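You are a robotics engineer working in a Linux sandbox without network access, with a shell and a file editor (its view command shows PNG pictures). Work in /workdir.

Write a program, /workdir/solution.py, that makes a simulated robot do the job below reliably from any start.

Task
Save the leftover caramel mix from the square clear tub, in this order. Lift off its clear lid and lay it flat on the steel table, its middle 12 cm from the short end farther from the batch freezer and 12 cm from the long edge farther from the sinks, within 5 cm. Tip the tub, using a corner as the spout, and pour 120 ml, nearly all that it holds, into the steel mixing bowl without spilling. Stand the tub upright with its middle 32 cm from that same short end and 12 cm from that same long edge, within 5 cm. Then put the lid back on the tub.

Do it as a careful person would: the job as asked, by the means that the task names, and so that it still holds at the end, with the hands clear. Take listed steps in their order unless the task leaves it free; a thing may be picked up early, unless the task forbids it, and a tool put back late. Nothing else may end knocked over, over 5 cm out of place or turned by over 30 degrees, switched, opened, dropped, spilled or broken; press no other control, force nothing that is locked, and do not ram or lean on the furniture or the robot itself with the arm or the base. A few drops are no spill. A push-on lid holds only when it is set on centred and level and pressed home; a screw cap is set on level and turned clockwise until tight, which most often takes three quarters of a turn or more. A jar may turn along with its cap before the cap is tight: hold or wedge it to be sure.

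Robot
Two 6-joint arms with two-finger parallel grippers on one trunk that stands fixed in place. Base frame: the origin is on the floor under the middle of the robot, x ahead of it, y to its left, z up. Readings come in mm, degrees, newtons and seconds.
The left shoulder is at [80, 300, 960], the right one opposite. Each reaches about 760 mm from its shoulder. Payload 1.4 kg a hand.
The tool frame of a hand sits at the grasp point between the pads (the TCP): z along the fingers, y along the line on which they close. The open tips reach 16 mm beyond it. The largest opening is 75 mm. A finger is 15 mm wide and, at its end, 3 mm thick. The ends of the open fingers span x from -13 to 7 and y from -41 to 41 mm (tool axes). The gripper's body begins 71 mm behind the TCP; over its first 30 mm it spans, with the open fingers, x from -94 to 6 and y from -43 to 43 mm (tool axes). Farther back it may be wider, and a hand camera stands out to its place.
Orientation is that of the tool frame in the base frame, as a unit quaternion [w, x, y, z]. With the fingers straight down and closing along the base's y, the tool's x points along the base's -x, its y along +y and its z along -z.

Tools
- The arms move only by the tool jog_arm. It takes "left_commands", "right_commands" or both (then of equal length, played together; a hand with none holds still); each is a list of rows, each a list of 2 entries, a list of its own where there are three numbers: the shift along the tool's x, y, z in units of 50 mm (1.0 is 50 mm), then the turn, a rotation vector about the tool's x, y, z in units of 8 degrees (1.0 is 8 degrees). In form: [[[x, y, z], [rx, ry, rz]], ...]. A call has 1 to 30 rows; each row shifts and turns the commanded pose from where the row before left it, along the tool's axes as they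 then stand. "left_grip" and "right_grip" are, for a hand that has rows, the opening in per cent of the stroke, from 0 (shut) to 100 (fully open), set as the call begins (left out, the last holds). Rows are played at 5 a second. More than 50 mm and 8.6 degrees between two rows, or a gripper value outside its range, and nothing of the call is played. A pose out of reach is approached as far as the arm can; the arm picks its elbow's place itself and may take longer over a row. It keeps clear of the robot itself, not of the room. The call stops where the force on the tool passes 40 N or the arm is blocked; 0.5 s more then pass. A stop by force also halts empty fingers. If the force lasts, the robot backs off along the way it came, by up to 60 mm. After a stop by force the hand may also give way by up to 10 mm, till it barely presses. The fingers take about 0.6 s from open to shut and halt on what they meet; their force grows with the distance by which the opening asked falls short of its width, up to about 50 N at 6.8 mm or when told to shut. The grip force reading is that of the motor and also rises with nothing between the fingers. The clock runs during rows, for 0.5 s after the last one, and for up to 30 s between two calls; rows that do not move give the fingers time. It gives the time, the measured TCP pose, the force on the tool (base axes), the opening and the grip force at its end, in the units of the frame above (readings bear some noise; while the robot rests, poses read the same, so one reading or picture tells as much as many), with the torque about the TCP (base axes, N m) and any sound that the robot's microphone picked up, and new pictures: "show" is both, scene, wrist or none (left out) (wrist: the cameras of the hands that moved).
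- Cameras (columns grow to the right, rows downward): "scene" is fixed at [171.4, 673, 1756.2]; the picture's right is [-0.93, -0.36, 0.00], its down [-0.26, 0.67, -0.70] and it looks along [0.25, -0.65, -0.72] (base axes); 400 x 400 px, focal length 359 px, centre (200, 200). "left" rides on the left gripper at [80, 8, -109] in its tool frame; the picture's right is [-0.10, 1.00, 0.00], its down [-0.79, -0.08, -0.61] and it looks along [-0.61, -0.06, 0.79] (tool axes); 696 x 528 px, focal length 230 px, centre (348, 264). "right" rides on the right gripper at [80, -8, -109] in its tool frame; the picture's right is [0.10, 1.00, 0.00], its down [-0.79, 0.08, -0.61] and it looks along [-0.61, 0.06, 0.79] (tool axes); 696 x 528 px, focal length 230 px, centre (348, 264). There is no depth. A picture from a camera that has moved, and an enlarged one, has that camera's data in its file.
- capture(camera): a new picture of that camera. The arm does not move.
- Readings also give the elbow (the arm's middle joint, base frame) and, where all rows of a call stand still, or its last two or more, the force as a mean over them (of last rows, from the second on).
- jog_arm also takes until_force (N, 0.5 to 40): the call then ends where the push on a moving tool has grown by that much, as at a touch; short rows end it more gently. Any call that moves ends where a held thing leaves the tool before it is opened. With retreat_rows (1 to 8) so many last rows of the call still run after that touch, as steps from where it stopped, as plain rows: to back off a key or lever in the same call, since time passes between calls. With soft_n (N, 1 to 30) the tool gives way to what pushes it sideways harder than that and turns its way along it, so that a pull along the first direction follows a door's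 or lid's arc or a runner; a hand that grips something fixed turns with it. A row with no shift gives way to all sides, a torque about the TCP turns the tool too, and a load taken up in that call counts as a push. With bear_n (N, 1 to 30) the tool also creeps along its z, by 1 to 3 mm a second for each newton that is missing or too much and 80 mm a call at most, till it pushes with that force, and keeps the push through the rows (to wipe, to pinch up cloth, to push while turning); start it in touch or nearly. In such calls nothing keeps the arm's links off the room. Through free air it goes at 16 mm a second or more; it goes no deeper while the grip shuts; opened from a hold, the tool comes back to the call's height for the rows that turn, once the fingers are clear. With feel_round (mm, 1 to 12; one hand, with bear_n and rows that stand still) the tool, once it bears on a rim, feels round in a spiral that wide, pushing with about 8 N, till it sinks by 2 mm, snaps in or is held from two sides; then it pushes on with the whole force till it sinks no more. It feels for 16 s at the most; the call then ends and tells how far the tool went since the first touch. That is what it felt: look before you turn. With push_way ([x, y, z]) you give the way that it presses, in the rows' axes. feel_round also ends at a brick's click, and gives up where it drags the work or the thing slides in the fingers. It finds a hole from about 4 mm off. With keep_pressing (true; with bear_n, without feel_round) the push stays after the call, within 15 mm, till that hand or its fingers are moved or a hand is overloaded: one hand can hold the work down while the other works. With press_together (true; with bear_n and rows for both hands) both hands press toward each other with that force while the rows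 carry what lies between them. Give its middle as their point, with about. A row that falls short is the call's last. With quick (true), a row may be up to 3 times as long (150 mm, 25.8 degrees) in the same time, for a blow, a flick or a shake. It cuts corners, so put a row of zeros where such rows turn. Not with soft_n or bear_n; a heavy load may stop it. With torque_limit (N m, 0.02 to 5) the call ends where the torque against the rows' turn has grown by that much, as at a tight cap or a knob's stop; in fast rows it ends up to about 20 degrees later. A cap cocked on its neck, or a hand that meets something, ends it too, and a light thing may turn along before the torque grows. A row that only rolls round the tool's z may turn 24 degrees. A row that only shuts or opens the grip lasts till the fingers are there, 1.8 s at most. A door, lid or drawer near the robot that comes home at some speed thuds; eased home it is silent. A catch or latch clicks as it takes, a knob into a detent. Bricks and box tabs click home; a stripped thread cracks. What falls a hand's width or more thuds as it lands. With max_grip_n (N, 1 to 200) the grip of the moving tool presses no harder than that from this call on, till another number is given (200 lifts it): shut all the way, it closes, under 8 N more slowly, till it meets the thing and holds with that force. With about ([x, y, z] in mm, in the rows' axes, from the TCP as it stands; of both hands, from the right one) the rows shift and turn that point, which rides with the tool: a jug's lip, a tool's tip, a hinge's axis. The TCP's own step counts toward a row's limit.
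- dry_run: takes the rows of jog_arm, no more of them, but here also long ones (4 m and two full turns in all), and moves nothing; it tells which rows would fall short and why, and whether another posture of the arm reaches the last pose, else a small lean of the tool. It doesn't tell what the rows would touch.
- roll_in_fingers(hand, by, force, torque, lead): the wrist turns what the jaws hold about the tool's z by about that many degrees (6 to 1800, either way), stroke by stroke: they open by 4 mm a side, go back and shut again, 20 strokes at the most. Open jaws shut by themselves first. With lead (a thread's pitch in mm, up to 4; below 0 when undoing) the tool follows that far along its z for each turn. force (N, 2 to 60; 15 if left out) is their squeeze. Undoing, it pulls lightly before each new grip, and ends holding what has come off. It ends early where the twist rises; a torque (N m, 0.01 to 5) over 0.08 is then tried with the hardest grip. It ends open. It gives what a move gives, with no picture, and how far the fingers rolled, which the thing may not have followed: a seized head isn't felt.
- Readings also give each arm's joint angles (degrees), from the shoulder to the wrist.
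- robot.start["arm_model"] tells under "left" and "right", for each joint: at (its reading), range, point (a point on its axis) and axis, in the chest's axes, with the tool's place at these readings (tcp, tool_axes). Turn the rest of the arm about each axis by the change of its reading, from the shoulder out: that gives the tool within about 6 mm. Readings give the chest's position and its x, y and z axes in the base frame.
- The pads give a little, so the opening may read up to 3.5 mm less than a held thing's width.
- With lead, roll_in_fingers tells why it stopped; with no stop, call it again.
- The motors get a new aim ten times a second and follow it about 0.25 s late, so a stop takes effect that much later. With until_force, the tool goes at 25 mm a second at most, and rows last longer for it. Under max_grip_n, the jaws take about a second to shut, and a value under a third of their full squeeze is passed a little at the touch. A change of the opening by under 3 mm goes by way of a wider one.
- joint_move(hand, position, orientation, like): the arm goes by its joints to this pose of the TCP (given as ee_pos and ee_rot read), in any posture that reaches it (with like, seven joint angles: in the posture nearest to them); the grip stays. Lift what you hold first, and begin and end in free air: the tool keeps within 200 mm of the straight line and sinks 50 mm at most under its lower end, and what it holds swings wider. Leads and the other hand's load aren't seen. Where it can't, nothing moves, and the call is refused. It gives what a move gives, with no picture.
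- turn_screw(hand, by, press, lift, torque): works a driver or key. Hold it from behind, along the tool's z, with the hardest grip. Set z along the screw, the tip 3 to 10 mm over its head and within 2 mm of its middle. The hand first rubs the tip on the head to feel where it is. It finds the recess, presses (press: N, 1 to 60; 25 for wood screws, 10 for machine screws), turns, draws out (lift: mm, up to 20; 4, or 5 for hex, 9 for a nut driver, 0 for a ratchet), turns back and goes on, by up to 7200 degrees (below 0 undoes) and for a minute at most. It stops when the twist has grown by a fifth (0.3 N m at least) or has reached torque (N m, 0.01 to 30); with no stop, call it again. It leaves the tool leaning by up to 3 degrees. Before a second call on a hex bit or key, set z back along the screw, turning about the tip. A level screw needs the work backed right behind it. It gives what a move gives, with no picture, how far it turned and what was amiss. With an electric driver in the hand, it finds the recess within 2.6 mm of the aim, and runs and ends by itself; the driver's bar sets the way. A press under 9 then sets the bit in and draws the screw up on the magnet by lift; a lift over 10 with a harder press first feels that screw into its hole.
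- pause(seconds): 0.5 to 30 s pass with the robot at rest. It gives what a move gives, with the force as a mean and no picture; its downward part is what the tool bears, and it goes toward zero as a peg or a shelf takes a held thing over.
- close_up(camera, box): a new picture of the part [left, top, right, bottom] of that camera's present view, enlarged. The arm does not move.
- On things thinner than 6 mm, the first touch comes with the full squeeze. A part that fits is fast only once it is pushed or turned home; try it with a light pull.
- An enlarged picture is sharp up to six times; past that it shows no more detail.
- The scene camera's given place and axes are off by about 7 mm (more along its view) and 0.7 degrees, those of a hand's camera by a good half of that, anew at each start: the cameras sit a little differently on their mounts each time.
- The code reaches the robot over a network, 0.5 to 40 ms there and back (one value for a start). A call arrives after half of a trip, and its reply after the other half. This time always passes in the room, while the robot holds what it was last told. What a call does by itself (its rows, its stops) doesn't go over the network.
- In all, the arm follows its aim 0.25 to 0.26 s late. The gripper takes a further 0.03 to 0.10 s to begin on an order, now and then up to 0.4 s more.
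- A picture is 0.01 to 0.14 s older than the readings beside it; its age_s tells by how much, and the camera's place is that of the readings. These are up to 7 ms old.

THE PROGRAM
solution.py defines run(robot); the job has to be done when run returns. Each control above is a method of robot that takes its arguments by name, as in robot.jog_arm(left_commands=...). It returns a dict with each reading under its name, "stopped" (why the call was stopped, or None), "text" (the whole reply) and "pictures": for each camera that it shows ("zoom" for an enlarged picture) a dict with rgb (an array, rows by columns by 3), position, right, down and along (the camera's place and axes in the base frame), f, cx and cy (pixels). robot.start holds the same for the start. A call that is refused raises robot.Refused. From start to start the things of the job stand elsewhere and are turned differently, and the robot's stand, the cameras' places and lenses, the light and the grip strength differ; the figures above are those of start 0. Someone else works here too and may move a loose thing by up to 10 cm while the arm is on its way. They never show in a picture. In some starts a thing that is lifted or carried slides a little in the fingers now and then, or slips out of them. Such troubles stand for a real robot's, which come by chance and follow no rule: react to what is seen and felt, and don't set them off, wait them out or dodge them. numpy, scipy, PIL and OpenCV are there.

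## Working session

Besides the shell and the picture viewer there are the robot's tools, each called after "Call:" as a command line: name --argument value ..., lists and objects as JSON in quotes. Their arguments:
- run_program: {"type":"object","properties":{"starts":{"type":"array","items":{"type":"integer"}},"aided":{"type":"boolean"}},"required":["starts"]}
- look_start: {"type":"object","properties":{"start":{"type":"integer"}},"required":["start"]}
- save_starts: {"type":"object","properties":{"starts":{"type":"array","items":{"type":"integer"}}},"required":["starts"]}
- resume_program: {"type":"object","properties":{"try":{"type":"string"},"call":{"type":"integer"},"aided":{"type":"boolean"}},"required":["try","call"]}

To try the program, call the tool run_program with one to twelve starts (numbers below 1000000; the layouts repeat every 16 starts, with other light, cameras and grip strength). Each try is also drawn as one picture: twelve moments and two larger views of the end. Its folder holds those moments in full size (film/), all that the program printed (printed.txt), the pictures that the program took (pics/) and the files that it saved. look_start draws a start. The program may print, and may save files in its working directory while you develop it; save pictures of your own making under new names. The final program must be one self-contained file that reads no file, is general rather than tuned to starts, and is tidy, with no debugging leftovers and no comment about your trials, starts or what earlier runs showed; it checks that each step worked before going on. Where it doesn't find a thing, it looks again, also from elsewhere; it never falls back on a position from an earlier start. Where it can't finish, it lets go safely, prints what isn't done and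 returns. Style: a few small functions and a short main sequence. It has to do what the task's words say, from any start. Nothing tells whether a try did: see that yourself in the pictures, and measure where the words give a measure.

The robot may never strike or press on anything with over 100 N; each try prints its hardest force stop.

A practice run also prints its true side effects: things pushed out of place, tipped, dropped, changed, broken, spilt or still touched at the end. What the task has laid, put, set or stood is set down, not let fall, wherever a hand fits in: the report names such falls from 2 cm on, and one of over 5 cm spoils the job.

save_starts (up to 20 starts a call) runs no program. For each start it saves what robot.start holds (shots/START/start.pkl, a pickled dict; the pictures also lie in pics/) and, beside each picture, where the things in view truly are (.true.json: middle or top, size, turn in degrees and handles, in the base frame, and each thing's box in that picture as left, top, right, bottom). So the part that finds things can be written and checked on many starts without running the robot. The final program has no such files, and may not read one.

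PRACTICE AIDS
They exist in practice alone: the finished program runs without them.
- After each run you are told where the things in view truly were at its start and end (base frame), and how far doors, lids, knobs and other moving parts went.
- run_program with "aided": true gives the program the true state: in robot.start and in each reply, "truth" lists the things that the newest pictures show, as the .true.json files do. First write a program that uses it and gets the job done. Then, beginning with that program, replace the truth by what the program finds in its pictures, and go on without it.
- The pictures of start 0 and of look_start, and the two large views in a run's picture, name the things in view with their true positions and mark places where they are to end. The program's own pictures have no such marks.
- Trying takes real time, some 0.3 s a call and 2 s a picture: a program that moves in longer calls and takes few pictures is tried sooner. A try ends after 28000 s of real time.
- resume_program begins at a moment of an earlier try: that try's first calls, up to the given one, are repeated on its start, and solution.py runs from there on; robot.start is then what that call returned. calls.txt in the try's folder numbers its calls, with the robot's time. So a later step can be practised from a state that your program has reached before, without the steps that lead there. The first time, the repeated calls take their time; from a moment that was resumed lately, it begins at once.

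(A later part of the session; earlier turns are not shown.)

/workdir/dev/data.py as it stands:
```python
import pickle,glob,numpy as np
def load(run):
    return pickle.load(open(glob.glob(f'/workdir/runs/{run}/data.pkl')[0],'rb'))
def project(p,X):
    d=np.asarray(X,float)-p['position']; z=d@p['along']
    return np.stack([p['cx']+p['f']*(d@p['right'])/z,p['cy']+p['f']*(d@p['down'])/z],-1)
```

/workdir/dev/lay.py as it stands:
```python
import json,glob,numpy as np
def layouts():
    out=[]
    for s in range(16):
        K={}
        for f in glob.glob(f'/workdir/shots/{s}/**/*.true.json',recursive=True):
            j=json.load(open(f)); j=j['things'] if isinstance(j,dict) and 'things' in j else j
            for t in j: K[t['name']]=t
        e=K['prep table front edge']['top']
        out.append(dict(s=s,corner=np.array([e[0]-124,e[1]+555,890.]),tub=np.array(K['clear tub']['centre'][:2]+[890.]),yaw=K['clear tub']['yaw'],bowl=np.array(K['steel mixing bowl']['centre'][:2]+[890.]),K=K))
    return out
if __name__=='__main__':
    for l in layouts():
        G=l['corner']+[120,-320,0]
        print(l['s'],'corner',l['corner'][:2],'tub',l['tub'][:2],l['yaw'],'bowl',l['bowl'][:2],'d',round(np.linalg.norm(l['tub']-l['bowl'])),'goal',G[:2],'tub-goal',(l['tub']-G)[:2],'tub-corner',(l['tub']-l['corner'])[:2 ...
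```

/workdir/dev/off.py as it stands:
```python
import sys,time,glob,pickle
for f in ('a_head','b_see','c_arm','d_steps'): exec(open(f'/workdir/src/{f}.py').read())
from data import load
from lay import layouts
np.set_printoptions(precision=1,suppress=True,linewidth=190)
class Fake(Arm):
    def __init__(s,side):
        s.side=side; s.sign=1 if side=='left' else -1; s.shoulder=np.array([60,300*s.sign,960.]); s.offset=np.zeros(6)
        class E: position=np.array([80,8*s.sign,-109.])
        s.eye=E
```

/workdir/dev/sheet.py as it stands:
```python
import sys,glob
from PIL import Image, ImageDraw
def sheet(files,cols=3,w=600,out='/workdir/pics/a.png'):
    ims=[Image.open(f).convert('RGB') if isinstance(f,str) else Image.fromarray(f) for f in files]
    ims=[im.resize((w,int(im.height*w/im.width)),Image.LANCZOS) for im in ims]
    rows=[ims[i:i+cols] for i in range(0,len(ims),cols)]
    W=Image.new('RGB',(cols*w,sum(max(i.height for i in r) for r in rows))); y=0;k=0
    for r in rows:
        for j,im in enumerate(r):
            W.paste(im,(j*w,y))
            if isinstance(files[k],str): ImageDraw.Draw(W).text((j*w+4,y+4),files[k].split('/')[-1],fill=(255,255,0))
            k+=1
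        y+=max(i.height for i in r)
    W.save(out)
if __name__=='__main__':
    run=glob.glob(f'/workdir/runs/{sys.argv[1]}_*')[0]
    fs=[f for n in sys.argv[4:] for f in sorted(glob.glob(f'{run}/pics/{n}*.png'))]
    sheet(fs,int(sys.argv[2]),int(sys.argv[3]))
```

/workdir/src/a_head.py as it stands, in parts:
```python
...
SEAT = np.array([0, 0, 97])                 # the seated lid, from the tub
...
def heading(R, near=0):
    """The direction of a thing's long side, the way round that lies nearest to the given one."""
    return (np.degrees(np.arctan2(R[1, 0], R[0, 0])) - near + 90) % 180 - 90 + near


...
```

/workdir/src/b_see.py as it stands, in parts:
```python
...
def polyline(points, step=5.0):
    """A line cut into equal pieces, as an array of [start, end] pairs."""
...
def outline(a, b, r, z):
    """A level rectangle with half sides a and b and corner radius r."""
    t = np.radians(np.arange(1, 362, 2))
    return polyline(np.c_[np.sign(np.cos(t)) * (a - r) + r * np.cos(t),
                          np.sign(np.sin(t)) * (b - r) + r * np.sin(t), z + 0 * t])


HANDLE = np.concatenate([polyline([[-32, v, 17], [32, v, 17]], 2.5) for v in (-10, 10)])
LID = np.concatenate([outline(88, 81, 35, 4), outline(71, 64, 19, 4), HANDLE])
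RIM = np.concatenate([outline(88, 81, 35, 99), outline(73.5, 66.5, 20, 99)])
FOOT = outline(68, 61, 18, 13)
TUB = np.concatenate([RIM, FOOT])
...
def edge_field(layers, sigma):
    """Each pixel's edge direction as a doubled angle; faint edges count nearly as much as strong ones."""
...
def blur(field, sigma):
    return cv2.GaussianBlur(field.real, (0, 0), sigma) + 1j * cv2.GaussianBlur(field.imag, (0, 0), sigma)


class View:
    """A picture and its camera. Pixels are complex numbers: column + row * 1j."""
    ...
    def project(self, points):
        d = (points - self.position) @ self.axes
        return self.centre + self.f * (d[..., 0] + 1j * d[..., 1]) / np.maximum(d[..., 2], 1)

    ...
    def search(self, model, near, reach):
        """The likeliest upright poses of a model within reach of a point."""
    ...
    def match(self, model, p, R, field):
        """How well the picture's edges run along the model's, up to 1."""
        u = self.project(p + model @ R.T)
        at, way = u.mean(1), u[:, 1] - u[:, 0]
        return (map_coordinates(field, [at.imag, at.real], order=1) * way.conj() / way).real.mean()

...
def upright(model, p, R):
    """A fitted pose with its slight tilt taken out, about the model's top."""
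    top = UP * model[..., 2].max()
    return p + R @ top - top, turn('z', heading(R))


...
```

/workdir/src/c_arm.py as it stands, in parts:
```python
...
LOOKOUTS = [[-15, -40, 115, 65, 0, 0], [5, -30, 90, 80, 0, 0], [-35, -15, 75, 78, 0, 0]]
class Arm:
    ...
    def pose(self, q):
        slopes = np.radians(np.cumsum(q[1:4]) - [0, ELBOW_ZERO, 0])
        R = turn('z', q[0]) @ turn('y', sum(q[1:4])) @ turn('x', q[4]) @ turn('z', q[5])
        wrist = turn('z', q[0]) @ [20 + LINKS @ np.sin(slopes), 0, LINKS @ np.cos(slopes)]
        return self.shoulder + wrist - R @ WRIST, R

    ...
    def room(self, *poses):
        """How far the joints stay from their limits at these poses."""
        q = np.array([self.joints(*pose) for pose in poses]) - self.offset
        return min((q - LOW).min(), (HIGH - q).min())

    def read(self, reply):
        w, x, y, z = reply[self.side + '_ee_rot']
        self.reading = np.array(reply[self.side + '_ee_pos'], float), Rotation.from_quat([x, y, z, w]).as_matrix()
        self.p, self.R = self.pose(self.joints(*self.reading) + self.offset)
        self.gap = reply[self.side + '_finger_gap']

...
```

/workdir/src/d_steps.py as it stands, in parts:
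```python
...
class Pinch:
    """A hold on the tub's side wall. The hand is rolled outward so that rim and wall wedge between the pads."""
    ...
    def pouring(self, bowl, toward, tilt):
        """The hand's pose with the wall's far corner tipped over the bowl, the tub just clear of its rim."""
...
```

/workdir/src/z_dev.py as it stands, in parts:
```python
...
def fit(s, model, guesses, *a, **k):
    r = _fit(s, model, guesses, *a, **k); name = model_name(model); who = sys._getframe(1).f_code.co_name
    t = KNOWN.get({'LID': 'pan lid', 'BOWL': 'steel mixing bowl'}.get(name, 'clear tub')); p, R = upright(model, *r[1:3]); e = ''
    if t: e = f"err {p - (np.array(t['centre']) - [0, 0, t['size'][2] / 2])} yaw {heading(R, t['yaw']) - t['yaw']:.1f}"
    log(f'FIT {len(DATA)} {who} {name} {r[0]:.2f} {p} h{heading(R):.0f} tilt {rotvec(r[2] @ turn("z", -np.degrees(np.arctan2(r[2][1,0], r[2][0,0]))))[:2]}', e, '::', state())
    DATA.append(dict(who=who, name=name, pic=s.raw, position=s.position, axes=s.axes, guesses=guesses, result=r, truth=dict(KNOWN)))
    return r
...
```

View /workdir/pics/a.png

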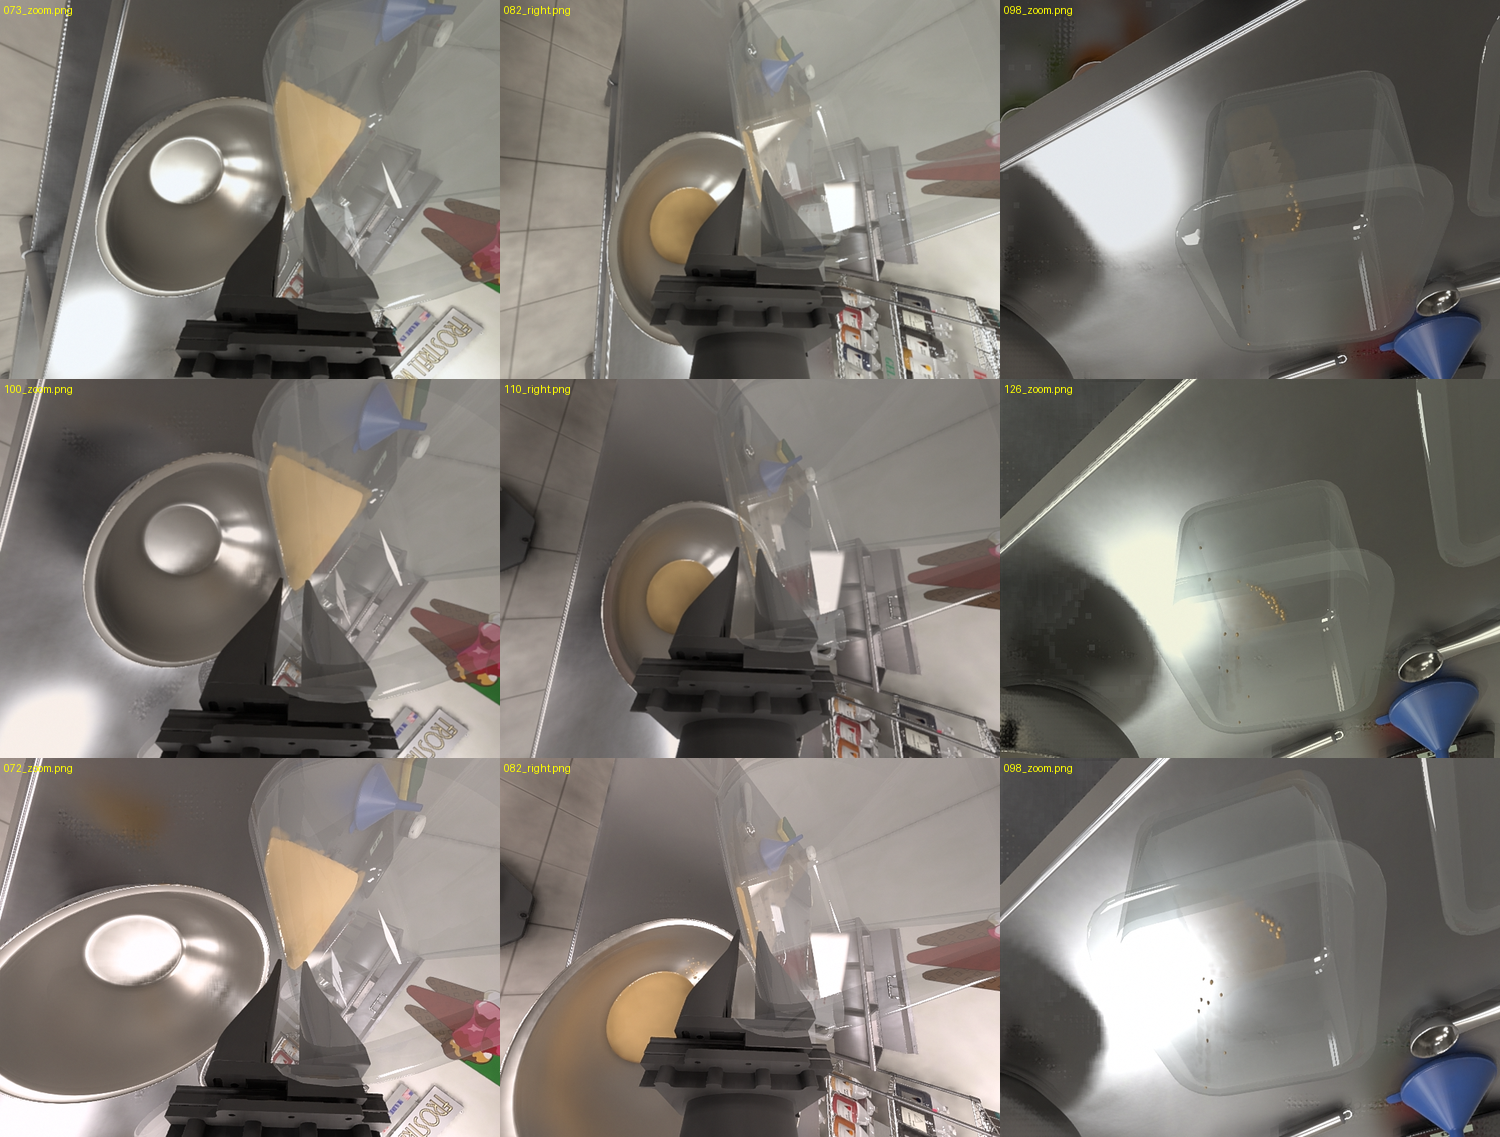

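```bash
cd /workdir/dev && cat > t8.py <<'E'
exec(open('off.py').read())
def V(d):
    v=View(d['pic']); v.position,v.axes=d['position'],d['axes']; return v
def part(v,m,p,R):
    f=blur(edge_field(v.layers,1.2),0.7*v.f/np.linalg.norm(p-v.position)); return v.match(m,p,R,f)
for r in sorted(glob.glob('../runs/01[78]_*')):
    for d in load(r.split('/')[-1]):
        if d['who']!='find' or d['name']=='BOWL': continue
        v=V(d); m0,p0,R0=d['result']; near=np.r_[p0[:2]+[10,-10],890]; out=[]
        for nm,m,z in (('LID^',LID,97),('LID_',LID,0),('TUB',TUB,0)):
            s,p,R=v.fit(m,v.search(m,near+[0,0,z],140)); pu,Ru=upright(m,p,R)
            e=pu-[0,0,z]-upright(globals()[d['name']],p0,R0)[0]
            out.append(f"{nm} {s:.2f} h{part(v,HANDLE if m is LID else FOOT,p,R):5.2f} d{np.linalg.norm(e):3.0f} y{abs(heading(R,heading(R0))-heading(R0)):2.0f}")
        print(r[-7:],f"{d['name']:10s} {m0:.2f} |",' | '.join(out),flush=True)
E
time python3 t8.py | sort -k2,2 -s
```

```text
_start2 CLOSED_TUB 0.59 | LID^ 0.58 h 0.52 d  2 y 1 | LID_ 0.37 h 0.93 d 98 y89 | TUB 0.58 h 0.60 d  3 y 2
_start2 CLOSED_TUB 0.46 | LID^ 0.57 h 0.25 d  3 y 1 | LID_ 0.31 h 0.12 d156 y 1 | TUB 0.46 h 0.13 d  1 y 0
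_start0 CLOSED_TUB 0.62 | LID^ 0.65 h 0.41 d  1 y 0 | LID_ 0.32 h-0.08 d 32 y 0 | TUB 0.64 h 0.63 d  5 y 0
_start1 CLOSED_TUB 0.66 | LID^ 0.63 h 0.33 d  1 y 0 | LID_ 0.37 h 0.62 d 30 y89 | TUB 0.67 h 0.73 d  3 y 0
start12 CLOSED_TUB 0.52 | LID^ 0.52 h 0.40 d 30 y 1 | LID_ 0.39 h 0.24 d 35 y 0 | TUB 0.62 h 0.80 d 14 y 2
start14 CLOSED_TUB 0.67 | LID^ 0.70 h 0.40 d  1 y 0 | LID_ 0.45 h 0.39 d117 y88 | TUB 0.72 h 0.62 d  1 y 0
start14 CLOSED_TUB 0.47 | LID^ 0.55 h 0.26 d  0 y 0 | LID_ 0.30 h 0.01 d108 y 6 | TUB 0.48 h 0.20 d  1 y 1
_start3 CLOSED_TUB 0.59 | LID^ 0.59 h 0.27 d  1 y 0 | LID_ 0.32 h 0.35 d150 y86 | TUB 0.59 h 0.68 d  5 y 1
_start4 CLOSED_TUB 0.55 | LID^ 0.56 h 0.45 d 14 y 1 | LID_ 0.38 h 0.74 d 28 y87 | TUB 0.58 h 0.66 d  5 y 0
_start8 CLOSED_TUB 0.52 | LID^ 0.53 h 0.29 d  8 y 1 | LID_ 0.42 h 0.56 d 14 y 1 | TUB 0.58 h 0.66 d 12 y 0
_start9 CLOSED_TUB 0.56 | LID^ 0.50 h 0.22 d  0 y 0 | LID_ 0.34 h 0.33 d184 y 3 | TUB 0.57 h 0.68 d 10 y 0
_start2 LID        0.71 | LID^ 0.27 h 0.20 d 91 y 0 | LID_ 0.70 h 0.68 d  1 y 0 | TUB 0.27 h 0.37 d 57 y 1
_start2 LID        0.71 | LID^ 0.27 h 0.20 d 87 y 0 | LID_ 0.71 h 0.67 d  0 y 0 | TUB 0.24 h 0.35 d 55 y 2
_start0 LID        0.69 | LID^ 0.31 h 0.30 d 86 y 0 | LID_ 0.70 h 0.65 d  0 y 0 | TUB 0.24 h 0.06 d 92 y87
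_start0 LID        0.69 | LID^ 0.26 h 0.22 d 97 y 0 | LID_ 0.69 h 0.65 d  0 y 0 | TUB 0.25 h 0.29 d 66 y89
_start1 LID        0.70 | LID^ 0.28 h 0.04 d 81 y 1 | LID_ 0.70 h 0.68 d  0 y 0 | TUB 0.28 h 0.43 d 67 y90
_start1 LID        0.70 | LID^ 0.25 h 0.28 d 90 y90 | LID_ 0.70 h 0.69 d  0 y 0 | TUB 0.26 h 0.37 d 67 y90
start14 LID        0.76 | LID^ 0.36 h 0.32 d 79 y 0 | LID_ 0.77 h 0.72 d  0 y 0 | TUB 0.32 h 0.06 d 84 y90
start14 LID        0.73 | LID^ 0.29 h 0.29 d 77 y 1 | LID_ 0.74 h 0.70 d  0 y 0 | TUB 0.32 h 0.78 d 10 y 0
_start3 LID        0.75 | LID^ 0.30 h 0.32 d 81 y 1 | LID_ 0.75 h 0.73 d  0 y 0 | TUB 0.31 h 0.75 d 11 y 0
_start3 LID        0.74 | LID^ 0.28 h 0.31 d 79 y 1 | LID_ 0.74 h 0.70 d  0 y 0 | TUB 0.28 h 0.68 d  9 y 0
_start4 LID        0.70 | LID^ 0.23 h 0.17 d103 y 0 | LID_ 0.70 h 0.67 d  0 y 0 | TUB 0.25 h 0.79 d 12 y 0
_start9 LID        0.72 | LID^ 0.33 h 0.31 d 86 y 1 | LID_ 0.72 h 0.70 d  0 y 0 | TUB 0.26 h 0.30 d 60 y89
_start2 TUB        0.69 | LID^ 0.51 h-0.00 d  1 y 1 | LID_ 0.38 h-0.07 d 37 y 2 | TUB 0.68 h 0.70 d  1 y 0
_start2 TUB        0.65 | LID^ 0.51 h-0.11 d  2 y 1 | LID_ 0.39 h 0.42 d120 y90 | TUB 0.65 h 0.70 d  0 y 0
_start2 TUB        0.67 | LID^ 0.51 h 0.07 d  3 y 1 | LID_ 0.40 h-0.14 d 39 y 2 | TUB 0.67 h 0.83 d  0 y 0
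_start2 TUB        0.43 | LID^ 0.40 h-0.06 d  2 y 1 | LID_ 0.32 h 0.07 d157 y 0 | TUB 0.42 h 0.19 d  0 y 0
_start0 TUB        0.60 | LID^ 0.40 h-0.15 d  3 y 0 | LID_ 0.30 h-0.03 d 17 y 0 | TUB 0.60 h 0.79 d  0 y 0
_start0 TUB        0.64 | LID^ 0.53 h-0.07 d  2 y 0 | LID_ 0.34 h-0.06 d 26 y 0 | TUB 0.65 h 0.66 d  0 y 0
_start0 TUB        0.59 | LID^ 0.40 h-0.14 d  1 y 0 | LID_ 0.30 h-0.01 d 13 y 0 | TUB 0.59 h 0.82 d  1 y 0
_start0 TUB        0.43 | LID^ 0.41 h 0.01 d  2 y 0 | LID_ 0.28 h 0.72 d136 y 0 | TUB 0.44 h 0.13 d  0 y 0
_start1 TUB        0.61 | LID^ 0.44 h-0.07 d  1 y 1 | LID_ 0.33 h 0.53 d 30 y90 | TUB 0.61 h 0.76 d  0 y 0
_start1 TUB        0.46 | LID^ 0.48 h 0.15 d  1 y 0 | LID_ 0.26 h-0.02 d132 y74 | TUB 0.46 h 0.25 d  0 y 0
start14 TUB        0.69 | LID^ 0.47 h-0.12 d  3 y 1 | LID_ 0.34 h-0.04 d 15 y 0 | TUB 0.69 h 0.81 d  0 y 0
start14 TUB        0.33 | LID^ 0.42 h 0.11 d  2 y 0 | LID_ 0.33 h 0.00 d117 y 3 | TUB 0.33 h-0.02 d  4 y 1
start14 TUB        0.51 | LID^ 0.48 h-0.06 d  1 y 0 | LID_ 0.33 h-0.11 d148 y 1 | TUB 0.51 h 0.29 d  3 y 1
start14 TUB        0.41 | LID^ 0.39 h 0.04 d  1 y 0 | LID_ 0.35 h 0.00 d 97 y 3 | TUB 0.42 h 0.17 d  1 y 0
_start3 TUB        0.54 | LID^ 0.29 h 0.42 d 54 y 9 | LID_ 0.40 h 0.07 d 39 y89 | TUB 0.53 h 0.73 d  0 y 0
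_start3 TUB        0.43 | LID^ 0.42 h 0.01 d  2 y 1 | LID_ 0.32 h 0.00 d109 y 2 | TUB 0.43 h 0.13 d  0 y 0
_start4 TUB        0.65 | LID^ 0.48 h-0.10 d  5 y 1 | LID_ 0.37 h 0.15 d 43 y87 | TUB 0.65 h 0.75 d  0 y 0
_start9 TUB        0.62 | LID^ 0.46 h 0.00 d  2 y 1 | LID_ 0.42 h 0.72 d 22 y88 | TUB 0.62 h 0.76 d  0 y 0
_start9 TUB        0.57 | LID^ 0.44 h 0.13 d 12 y89 | LID_ 0.38 h 0.18 d 44 y89 | TUB 0.57 h 0.72 d 12 y 1
_start9 TUB        0.59 | LID^ 0.42 h 0.18 d  1 y 0 | LID_ 0.33 h 0.59 d 44 y88 | TUB 0.59 h 0.79 d  0 y 0
real	2m26.331s
user	2m41.975s
sys	0m1.428s
```

```bash
cd /workdir/dev && cat >> off.py <<'E'
def V(d):
    v=View(d['pic']); v.position,v.axes=d['position'],d['axes']; return v
def part(v,m,p,R):
    f=blur(edge_field(v.layers,1.2),0.7*v.f/np.linalg.norm(p-v.position)); return v.match(m,p,R,f)
def enh(rgb,gain=6):
    g=rgb.astype(np.float32); return np.clip(128+gain*(cv2.GaussianBlur(g,(0,0),0.8)-cv2.GaussianBlur(g,(0,0),7)),0,255).astype(np.uint8)
def dots(img,v,m,p,R,c=(255,0,0)):
    for u in v.project(p+m.mean(1)@R.T): cv2.circle(img,(int(round(u.real)),int(round(u.imag))),1,c,-1)
    return img
from sheet import sheet
E
cat > t9.py <<'E'
exec(open('off.py').read())
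ims=[]
for r,k in (('017_start2',-1),('018_start14',-1),('018_start1',9),('018_start14',9)):
    d=load(r)[k]; v=V(d); ims.append(dots(enh(v.rgb),v,globals()[d['name']],*d['result'][1:]))
sheet(ims,2,696)
E
python3 t9.py
```

```text
(no output)
```

View /workdir/pics/a.png

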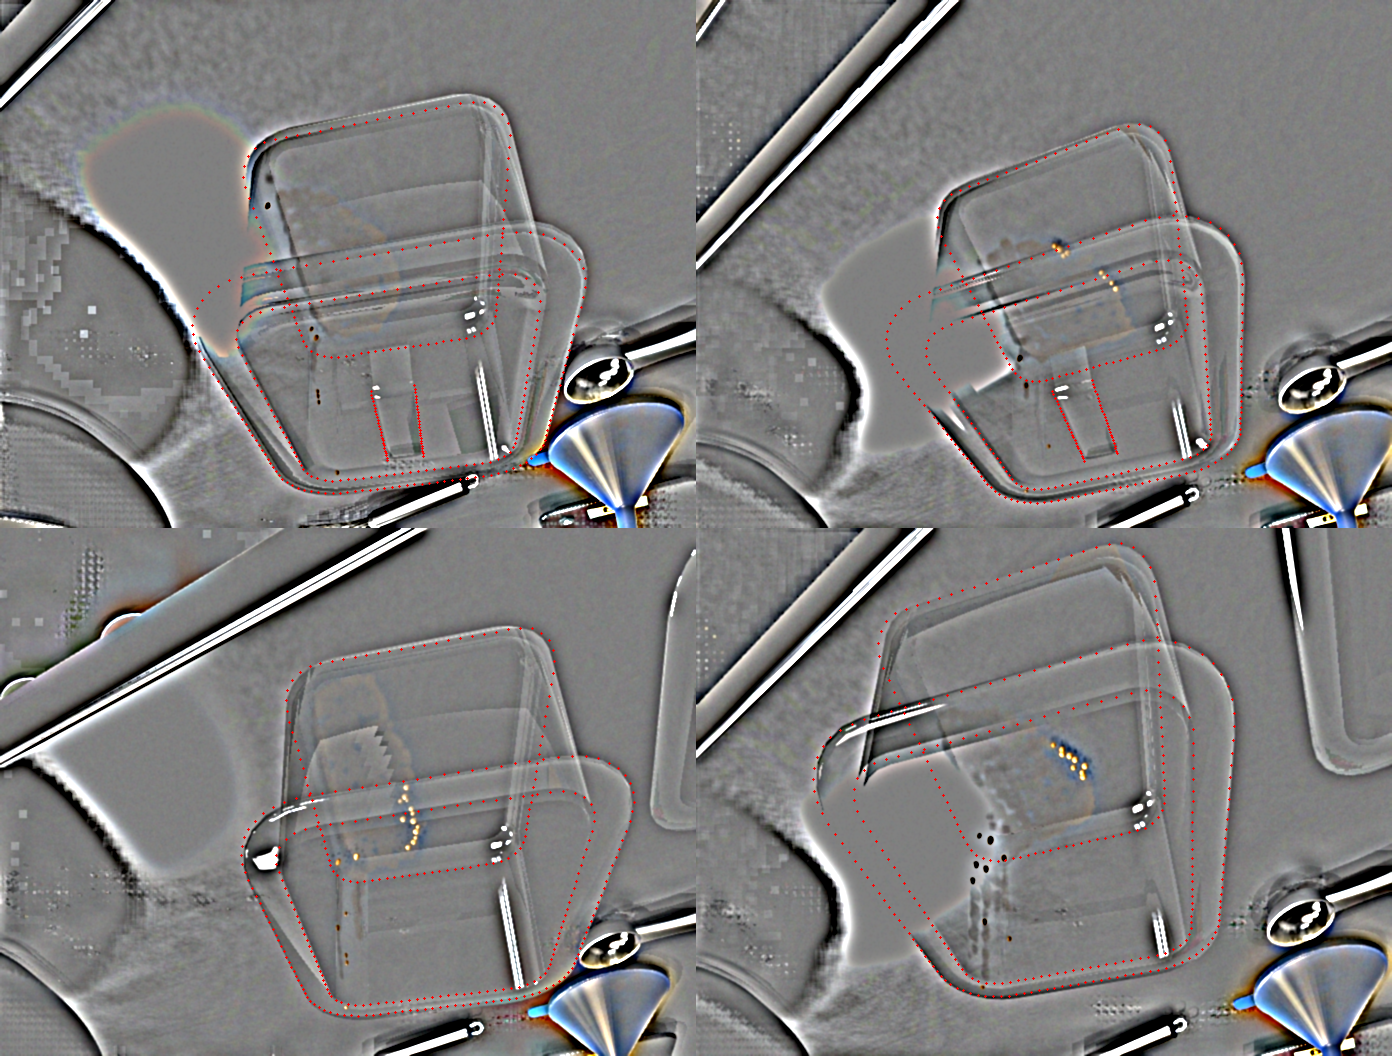

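```bash
cd /workdir/dev && cat > t10.py <<'E'
exec(open('off.py').read())
S={'full':[],'empty':[]}
for r in sorted(glob.glob('../runs/01[78]_*')):
    poured=False
    for d in load(r.split('/')[-1]):
        if d['who']=='pour': poured=True
        if d['who']!='find' or d['name'] not in('TUB','CLOSED_TUB'): continue
        v=V(d); m=RIM if d['name']=='TUB' else LID+SEAT
        s,p,R=v.fit(m,[d['result'][1:]]); p,R=upright(m,p,R)
        f=blur(edge_field(v.layers,1.2),0.7*v.f/np.linalg.norm(p-v.position))
        S['empty' if poured else 'full'].append((v,p,R,f))
for k,L in S.items():
    res=[]
    for a in np.arange(62,73,1.):
        for z in range(-4,18,2):
            for rr in (14,18,22):
                m=outline(a,a-7,rr,z); res.append((np.mean([v.match(m,p,R,f) for v,p,R,f in L]),a,z,rr))
    print(k,len(L),[tuple(np.round(x,2).tolist()) for x in sorted(res)[::-1][:12]])
    for m in (outline(68,61,18,2),outline(69,62,18,2),outline(67,60,18,0),outline(66.5,59.5,17,13),FOOT): print(np.round([v.match(m,p,R,f) for v,p,R,f in L],2).tolist())
E
time python3 t10.py
```

```text
full 22 [(0.73, 66.0, 14.0, 22.0), (0.71, 66.0, 14.0, 18.0), (0.71, 66.0, 16.0, 22.0), (0.69, 65.0, 14.0, 18.0), (0.68, 66.0, 16.0, 18.0), (0.67, 65.0, 14.0, 14.0), (0.67, 66.0, 14.0, 14.0), (0.67, 65.0, 14.0, 22.0), (0.66, 67.0, 14.0, 22.0), (0.66, 68.0, 12.0, 22.0), (0.65, 65.0, 16.0, 18.0), (0.64, 68.0, 12.0, 18.0)]
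[0.16, 0.21, 0.23, 0.13, 0.19, 0.29, 0.35, 0.31, 0.2, 0.09, 0.15, 0.13, 0.27, 0.16, 0.22, 0.23, 0.13, 0.13, 0.13, 0.25, 0.22, 0.2]
[0.16, 0.13, 0.19, 0.13, 0.17, 0.24, 0.3, 0.26, 0.19, 0.07, 0.16, 0.1, 0.23, 0.17, 0.13, 0.24, 0.12, 0.16, 0.17, 0.19, 0.19, 0.11]
[0.19, 0.21, 0.22, 0.17, 0.16, 0.27, 0.4, 0.27, 0.14, 0.1, 0.15, 0.14, 0.28, 0.16, 0.18, 0.16, 0.11, 0.25, 0.12, 0.24, 0.21, 0.17]
[0.43, 0.74, 0.65, 0.69, 0.56, 0.66, 0.77, 0.71, 0.69, 0.59, 0.52, 0.51, 0.7, 0.57, 0.81, 0.43, 0.67, 0.23, 0.45, 0.8, 0.56, 0.68]
[0.63, 0.74, 0.64, 0.7, 0.52, 0.64, 0.62, 0.64, 0.72, 0.7, 0.45, 0.55, 0.71, 0.62, 0.55, 0.38, 0.65, 0.38, 0.69, 0.76, 0.63, 0.75]
empty 9 [(0.28, 62.0, -2.0, 18.0), (0.27, 62.0, -2.0, 22.0), (0.27, 62.0, -2.0, 14.0), (0.25, 62.0, 0.0, 14.0), (0.25, 62.0, 0.0, 22.0), (0.25, 62.0, 0.0, 18.0), (0.23, 68.0, 10.0, 22.0), (0.22, 63.0, 0.0, 22.0), (0.2, 63.0, 0.0, 18.0), (0.2, 68.0, 10.0, 18.0), (0.2, 63.0, -2.0, 22.0), (0.2, 66.0, 6.0, 18.0)]
[0.0, -0.04, -0.11, 0.08, -0.03, 0.25, -0.01, -0.07, -0.09]
[0.03, -0.04, -0.07, 0.06, -0.06, 0.23, 0.0, -0.06, -0.06]
[-0.01, -0.04, -0.05, 0.1, -0.06, 0.1, 0.02, -0.04, -0.09]
[0.19, 0.14, 0.12, 0.14, -0.04, 0.27, 0.17, 0.11, 0.11]
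[0.18, 0.11, 0.16, 0.17, -0.01, 0.16, 0.15, 0.18, 0.13]
real	0m6.377s
user	0m6.758s
sys	0m0.594s
```

```bash
cd /workdir/dev && cat > t11.py <<'E'
exec(open('off.py').read())
Rr=Fake('right'); L=Fake('left')
for kind in (Pinch.KINDS[0],Pinch.KINDS[3]):
  c=Pinch(-1,0,kind); print(kind)
  for y in (-450,-380,-300,-220,-140):
    print(y,[ '%d@%d'%max((Rr.room(*(c.pouring(np.array([x,y,890.]),tw,t) for t in (10,45,90))),tw) for tw in range(-140,-15,5)) for x in (350,400,450,520,600,650,700,740)])
for q in ([10,-35,125,65,0,0],[10,-40,112,68,0,0],[10,-40,105,72,0,0],*LOOKOUTS):
    p,R=L.pose(np.array(q,float)); print(q,p,p+R@L.eye.position)
for s in range(16):
    st=pickle.load(open(f'../shots/{s}/start.pkl','rb')); print(s,st['left_ee_pos'],st['right_ee_pos'],st['right_joint angles'],layouts()[s]['corner'][0] if s<0 else '')
E
time python3 t11.py
```

```text
(55, 30, 8, 24)
-450 ['28@-110', '28@-105', '27@-100', '27@-90', '28@-85', '15@-95', '-16@-65', '-16@-60']
-380 ['27@-100', '29@-95', '29@-90', '29@-85', '29@-80', '20@-85', '-16@-60', '-16@-55']
-300 ['24@-85', '27@-80', '28@-80', '29@-75', '28@-70', '23@-75', '-16@-50', '-16@-50']
-220 ['26@-70', '28@-70', '28@-65', '29@-65', '28@-65', '19@-70', '-16@-45', '-16@-45']
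-140 ['29@-55', '29@-55', '29@-55', '29@-55', '29@-55', '13@-65', '-16@-35', '-16@-35']
(64, 21, 10, 29)
-450 ['33@-105', '31@-95', '32@-90', '33@-85', '32@-80', '22@-85', '-4@-95', '-16@-55']
-380 ['32@-95', '31@-90', '31@-80', '31@-75', '31@-75', '23@-75', '8@-85', '-16@-50']
-300 ['31@-80', '32@-75', '31@-70', '31@-65', '33@-65', '24@-70', '11@-75', '-16@-40']
-220 ['33@-65', '31@-60', '33@-60', '31@-55', '32@-55', '24@-60', '8@-70', '-16@-35']
-140 ['31@-45', '31@-45', '31@-45', '31@-45', '30@-50', '22@-55', '-9@-65', '-16@-30']
[10, -35, 125, 65, 0, 0] [ 232.9  330.5 1000. ] [ 114.8  317.8 1064.9]
[10, -40, 112, 68, 0, 0] [ 243.   332.3 1082.8] [ 112.3  317.3 1114.9]
[10, -40, 105, 72, 0, 0] [ 236.3  331.1 1114.6] [ 104.1  315.9 1139.8]
[-15, -40, 115, 65, 0, 0] [ 245.9  250.2 1071.4] [ 121.1  291.9 1103.5]
[5, -30, 90, 80, 0, 0] [ 250.5  316.7 1150.9] [ 119.   313.2 1183. ]
[-35, -15, 75, 78, 0, 0] [ 274.8  149.6 1181.7] [ 171.   232.1 1209.1]
0 [305.8, 297.7, 884.4] [289.4, -377.1, 884.7] [-15.5, 7.4, 0.0, 119.1, 54.2, 90.3, -16.0] 
1 [397.7, 302.9, 885.3] [305.3, -300.1, 884.6] [-0.2, 7.9, 0.0, 118.4, 53.7, 89.7, -0.2] 
2 [302.2, 301.9, 892.2] [292.9, -375.7, 884.3] [-15.4, 7.4, 0.0, 119.0, 53.5, 89.8, -15.4] 
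3 [305.5, 300.4, 1033.2] [238.1, -461.0, 1034.5] [-36.1, 1.4, 0.0, 90.7, 87.7, 89.7, -35.9] 
4 [393.4, 297.3, 888.8] [308.4, -300.2, 884.8] [0.3, 7.9, 0.0, 118.2, 53.2, 90.4, -0.2] 
5 [305.6, 302.1, 1033.3] [236.9, -462.7, 1034.6] [-36.2, 1.3, 0.0, 90.8, 87.6, 90.4, -35.9] 
6 [306.2, 301.2, 1032.9] [237.7, -461.0, 1034.1] [-36.2, 1.4, 0.0, 90.8, 87.6, 89.7, -35.9] 
7 [306.5, 300.1, 1032.8] [236.9, -463.6, 1034.5] [-36.2, 1.4, 0.0, 90.8, 87.5, 90.6, -35.9] 
8 [393.8, 300.9, 890.4] [307.1, -298.5, 884.2] [0.2, 8.0, 0.0, 118.3, 53.4, 89.7, -0.3] 
9 [302.8, 300.8, 891.1] [289.9, -376.7, 884.4] [-15.9, 7.5, 0.0, 119.0, 54.1, 89.8, -15.4] 
10 [304.8, 297.4, 1032.9] [238.0, -461.2, 1034.3] [-36.2, 1.4, 0.0, 90.8, 87.6, 89.7, -35.8] 
11 [303.2, 299.9, 888.4] [293.3, -375.8, 884.0] [-15.5, 7.4, 0.0, 119.1, 53.4, 89.7, -15.5] 
12 [306.7, 298.0, 1032.7] [237.4, -462.4, 1034.4] [-36.2, 1.3, 0.0, 90.8, 87.5, 90.2, -36.0] 
13 [306.0, 302.1, 1033.3] [236.2, -462.3, 1034.5] [-36.2, 1.4, 0.0, 90.8, 87.7, 90.4, -35.9] 
14 [308.3, 301.8, 885.0] [290.4, -374.8, 884.0] [-15.4, 7.5, 0.0, 119.1, 54.0, 89.8, -15.3] 
15 [306.7, 298.7, 884.5] [292.8, -378.1, 884.5] [-15.4, 7.3, 0.0, 119.1, 53.3, 90.4, -15.9] 
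real	0m2.792s
user	0m1.200s
sys	0m0.099s
```

```bash
cd /workdir/dev && cat > t12.py <<'E'
exec(open('off.py').read())
S={'CLOSED_TUB':[],'TUB':[],'LID':[]}
for r in sorted(glob.glob('../runs/01[78]_*')):
    for d in load(r.split('/')[-1]):
        if d['who']!='find' or d['name'] not in S: continue
        v=V(d); m=LID if d['name']=='LID' else LID+SEAT
        s,p,R=v.fit(m,[d['result'][1:]]); s2=v.fit(RIM,[d['result'][1:]])[0] if d['name']!='LID' else 0
        f=blur(edge_field(v.layers,1.2),0.7*v.f/np.linalg.norm(p-v.position))
        S[d['name']].append((v,p+(0 if d['name']=='LID' else R@SEAT),R,f,s,s2))
for k,L in S.items(): print(k,np.round([x[4]-x[5] for x in L],2).tolist())
def sc(m,k): return [v.match(m,p,R,f) for v,p,R,f,_,_ in S[k]]
for k in ('CLOSED_TUB','LID'):
    res=[(np.mean(sc(np.concatenate([polyline([[-28, v, z], [28, v, z]], 2.5) for v in (-w, w)]),k)),w,z) for w in np.arange(7,13,0.5) for z in range(0,22,1)]
    print(k,'long',[tuple(np.round(x,2).tolist()) for x in sorted(res)[::-1][:8]])
    for sg in (-1,1):
        res=[(np.mean(sc(polyline([[u, -8, z], [u, 8, z]], 2.5),k)),u,z) for u in sg*np.arange(24,44,1.) for z in range(0,22,1)]
        print(k,'end',[tuple(np.round(x,2).tolist()) for x in sorted(res)[::-1][:8]])
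    res=[(np.mean(sc(outline(a,a-7,a-53,z),k)),a,z) for a in np.arange(66,92,1.) for z in range(-2,8,1)]
    print(k,'ring',[tuple(np.round(x,2).tolist()) for x in sorted(res)[::-1][:16]])
E
time python3 t12.py
```

```text
CLOSED_TUB [-0.01, -0.04, 0.01, -0.02, -0.1, -0.07, -0.05, 0.03, -0.06, -0.1, -0.07]
TUB [-0.17, -0.12, -0.12, -0.12, -0.13, -0.11, -0.12, -0.13, -0.12, -0.07, -0.18, -0.03, -0.13, -0.12, -0.13, -0.12, -0.16, -0.1, -0.07, -0.07]
LID [0.71, 0.71, 0.69, 0.69, 0.7, 0.7, 0.76, 0.73, 0.75, 0.74, 0.7, 0.72]
CLOSED_TUB long [(0.44, 9.5, 17.0), (0.41, 9.0, 17.0), (0.41, 9.0, 16.0), (0.4, 10.0, 17.0), (0.39, 9.5, 16.0), (0.38, 9.5, 18.0), (0.36, 9.0, 18.0), (0.35, 10.0, 18.0)]
CLOSED_TUB end [(0.51, -33.0, 20.0), (0.51, -38.0, 21.0), (0.5, -39.0, 21.0), (0.49, -32.0, 20.0), (0.49, -30.0, 18.0), (0.49, -32.0, 19.0), (0.49, -36.0, 21.0), (0.49, -37.0, 21.0)]
CLOSED_TUB end [(0.41, 30.0, 18.0), (0.4, 29.0, 18.0), (0.39, 29.0, 17.0), (0.37, 30.0, 17.0), (0.36, 29.0, 19.0), (0.36, 31.0, 18.0), (0.36, 28.0, 19.0), (0.35, 30.0, 19.0)]
CLOSED_TUB ring [(0.66, 88.0, 4.0), (0.61, 71.0, 4.0), (0.6, 88.0, 3.0), (0.6, 88.0, 5.0), (0.58, 72.0, 4.0), (0.58, 72.0, 3.0), (0.57, 87.0, 5.0), (0.57, 87.0, 4.0), (0.55, 71.0, 5.0), (0.55, 87.0, 3.0), (0.55, 71.0, 3.0), (0.54, 72.0, 5.0), (0.53, 73.0, 3.0), (0.53, 89.0, 4.0), (0.53, 73.0, 2.0), (0.52, 74.0, 2.0)]
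LID long [(0.91, 9.0, 18.0), (0.9, 9.0, 17.0), (0.9, 9.0, 19.0), (0.9, 9.0, 16.0), (0.9, 9.0, 20.0), (0.89, 9.0, 15.0), (0.88, 9.0, 21.0), (0.87, 9.5, 15.0)]
LID end [(0.89, -41.0, 5.0), (0.87, -43.0, 8.0), (0.87, -42.0, 6.0), (0.85, -40.0, 4.0), (0.84, -39.0, 2.0), (0.84, -42.0, 7.0), (0.83, -40.0, 3.0), (0.8, -38.0, 1.0)]
LID end [(0.92, 38.0, 10.0), (0.91, 37.0, 11.0), (0.91, 39.0, 9.0), (0.91, 36.0, 12.0), (0.91, 40.0, 8.0), (0.91, 35.0, 13.0), (0.91, 36.0, 11.0), (0.91, 37.0, 10.0)]
LID ring [(0.86, 88.0, 5.0), (0.83, 88.0, 6.0), (0.79, 88.0, 4.0), (0.74, 71.0, 3.0), (0.73, 88.0, 7.0), (0.71, 72.0, 2.0), (0.71, 71.0, 2.0), (0.7, 87.0, 7.0), (0.69, 87.0, 6.0), (0.68, 72.0, 3.0), (0.67, 87.0, 5.0), (0.66, 87.0, 4.0), (0.66, 71.0, 4.0), (0.65, 72.0, 1.0), (0.64, 89.0, 6.0), (0.63, 88.0, 3.0)]
real	0m12.238s
user	0m14.094s
sys	0m0.983s
```

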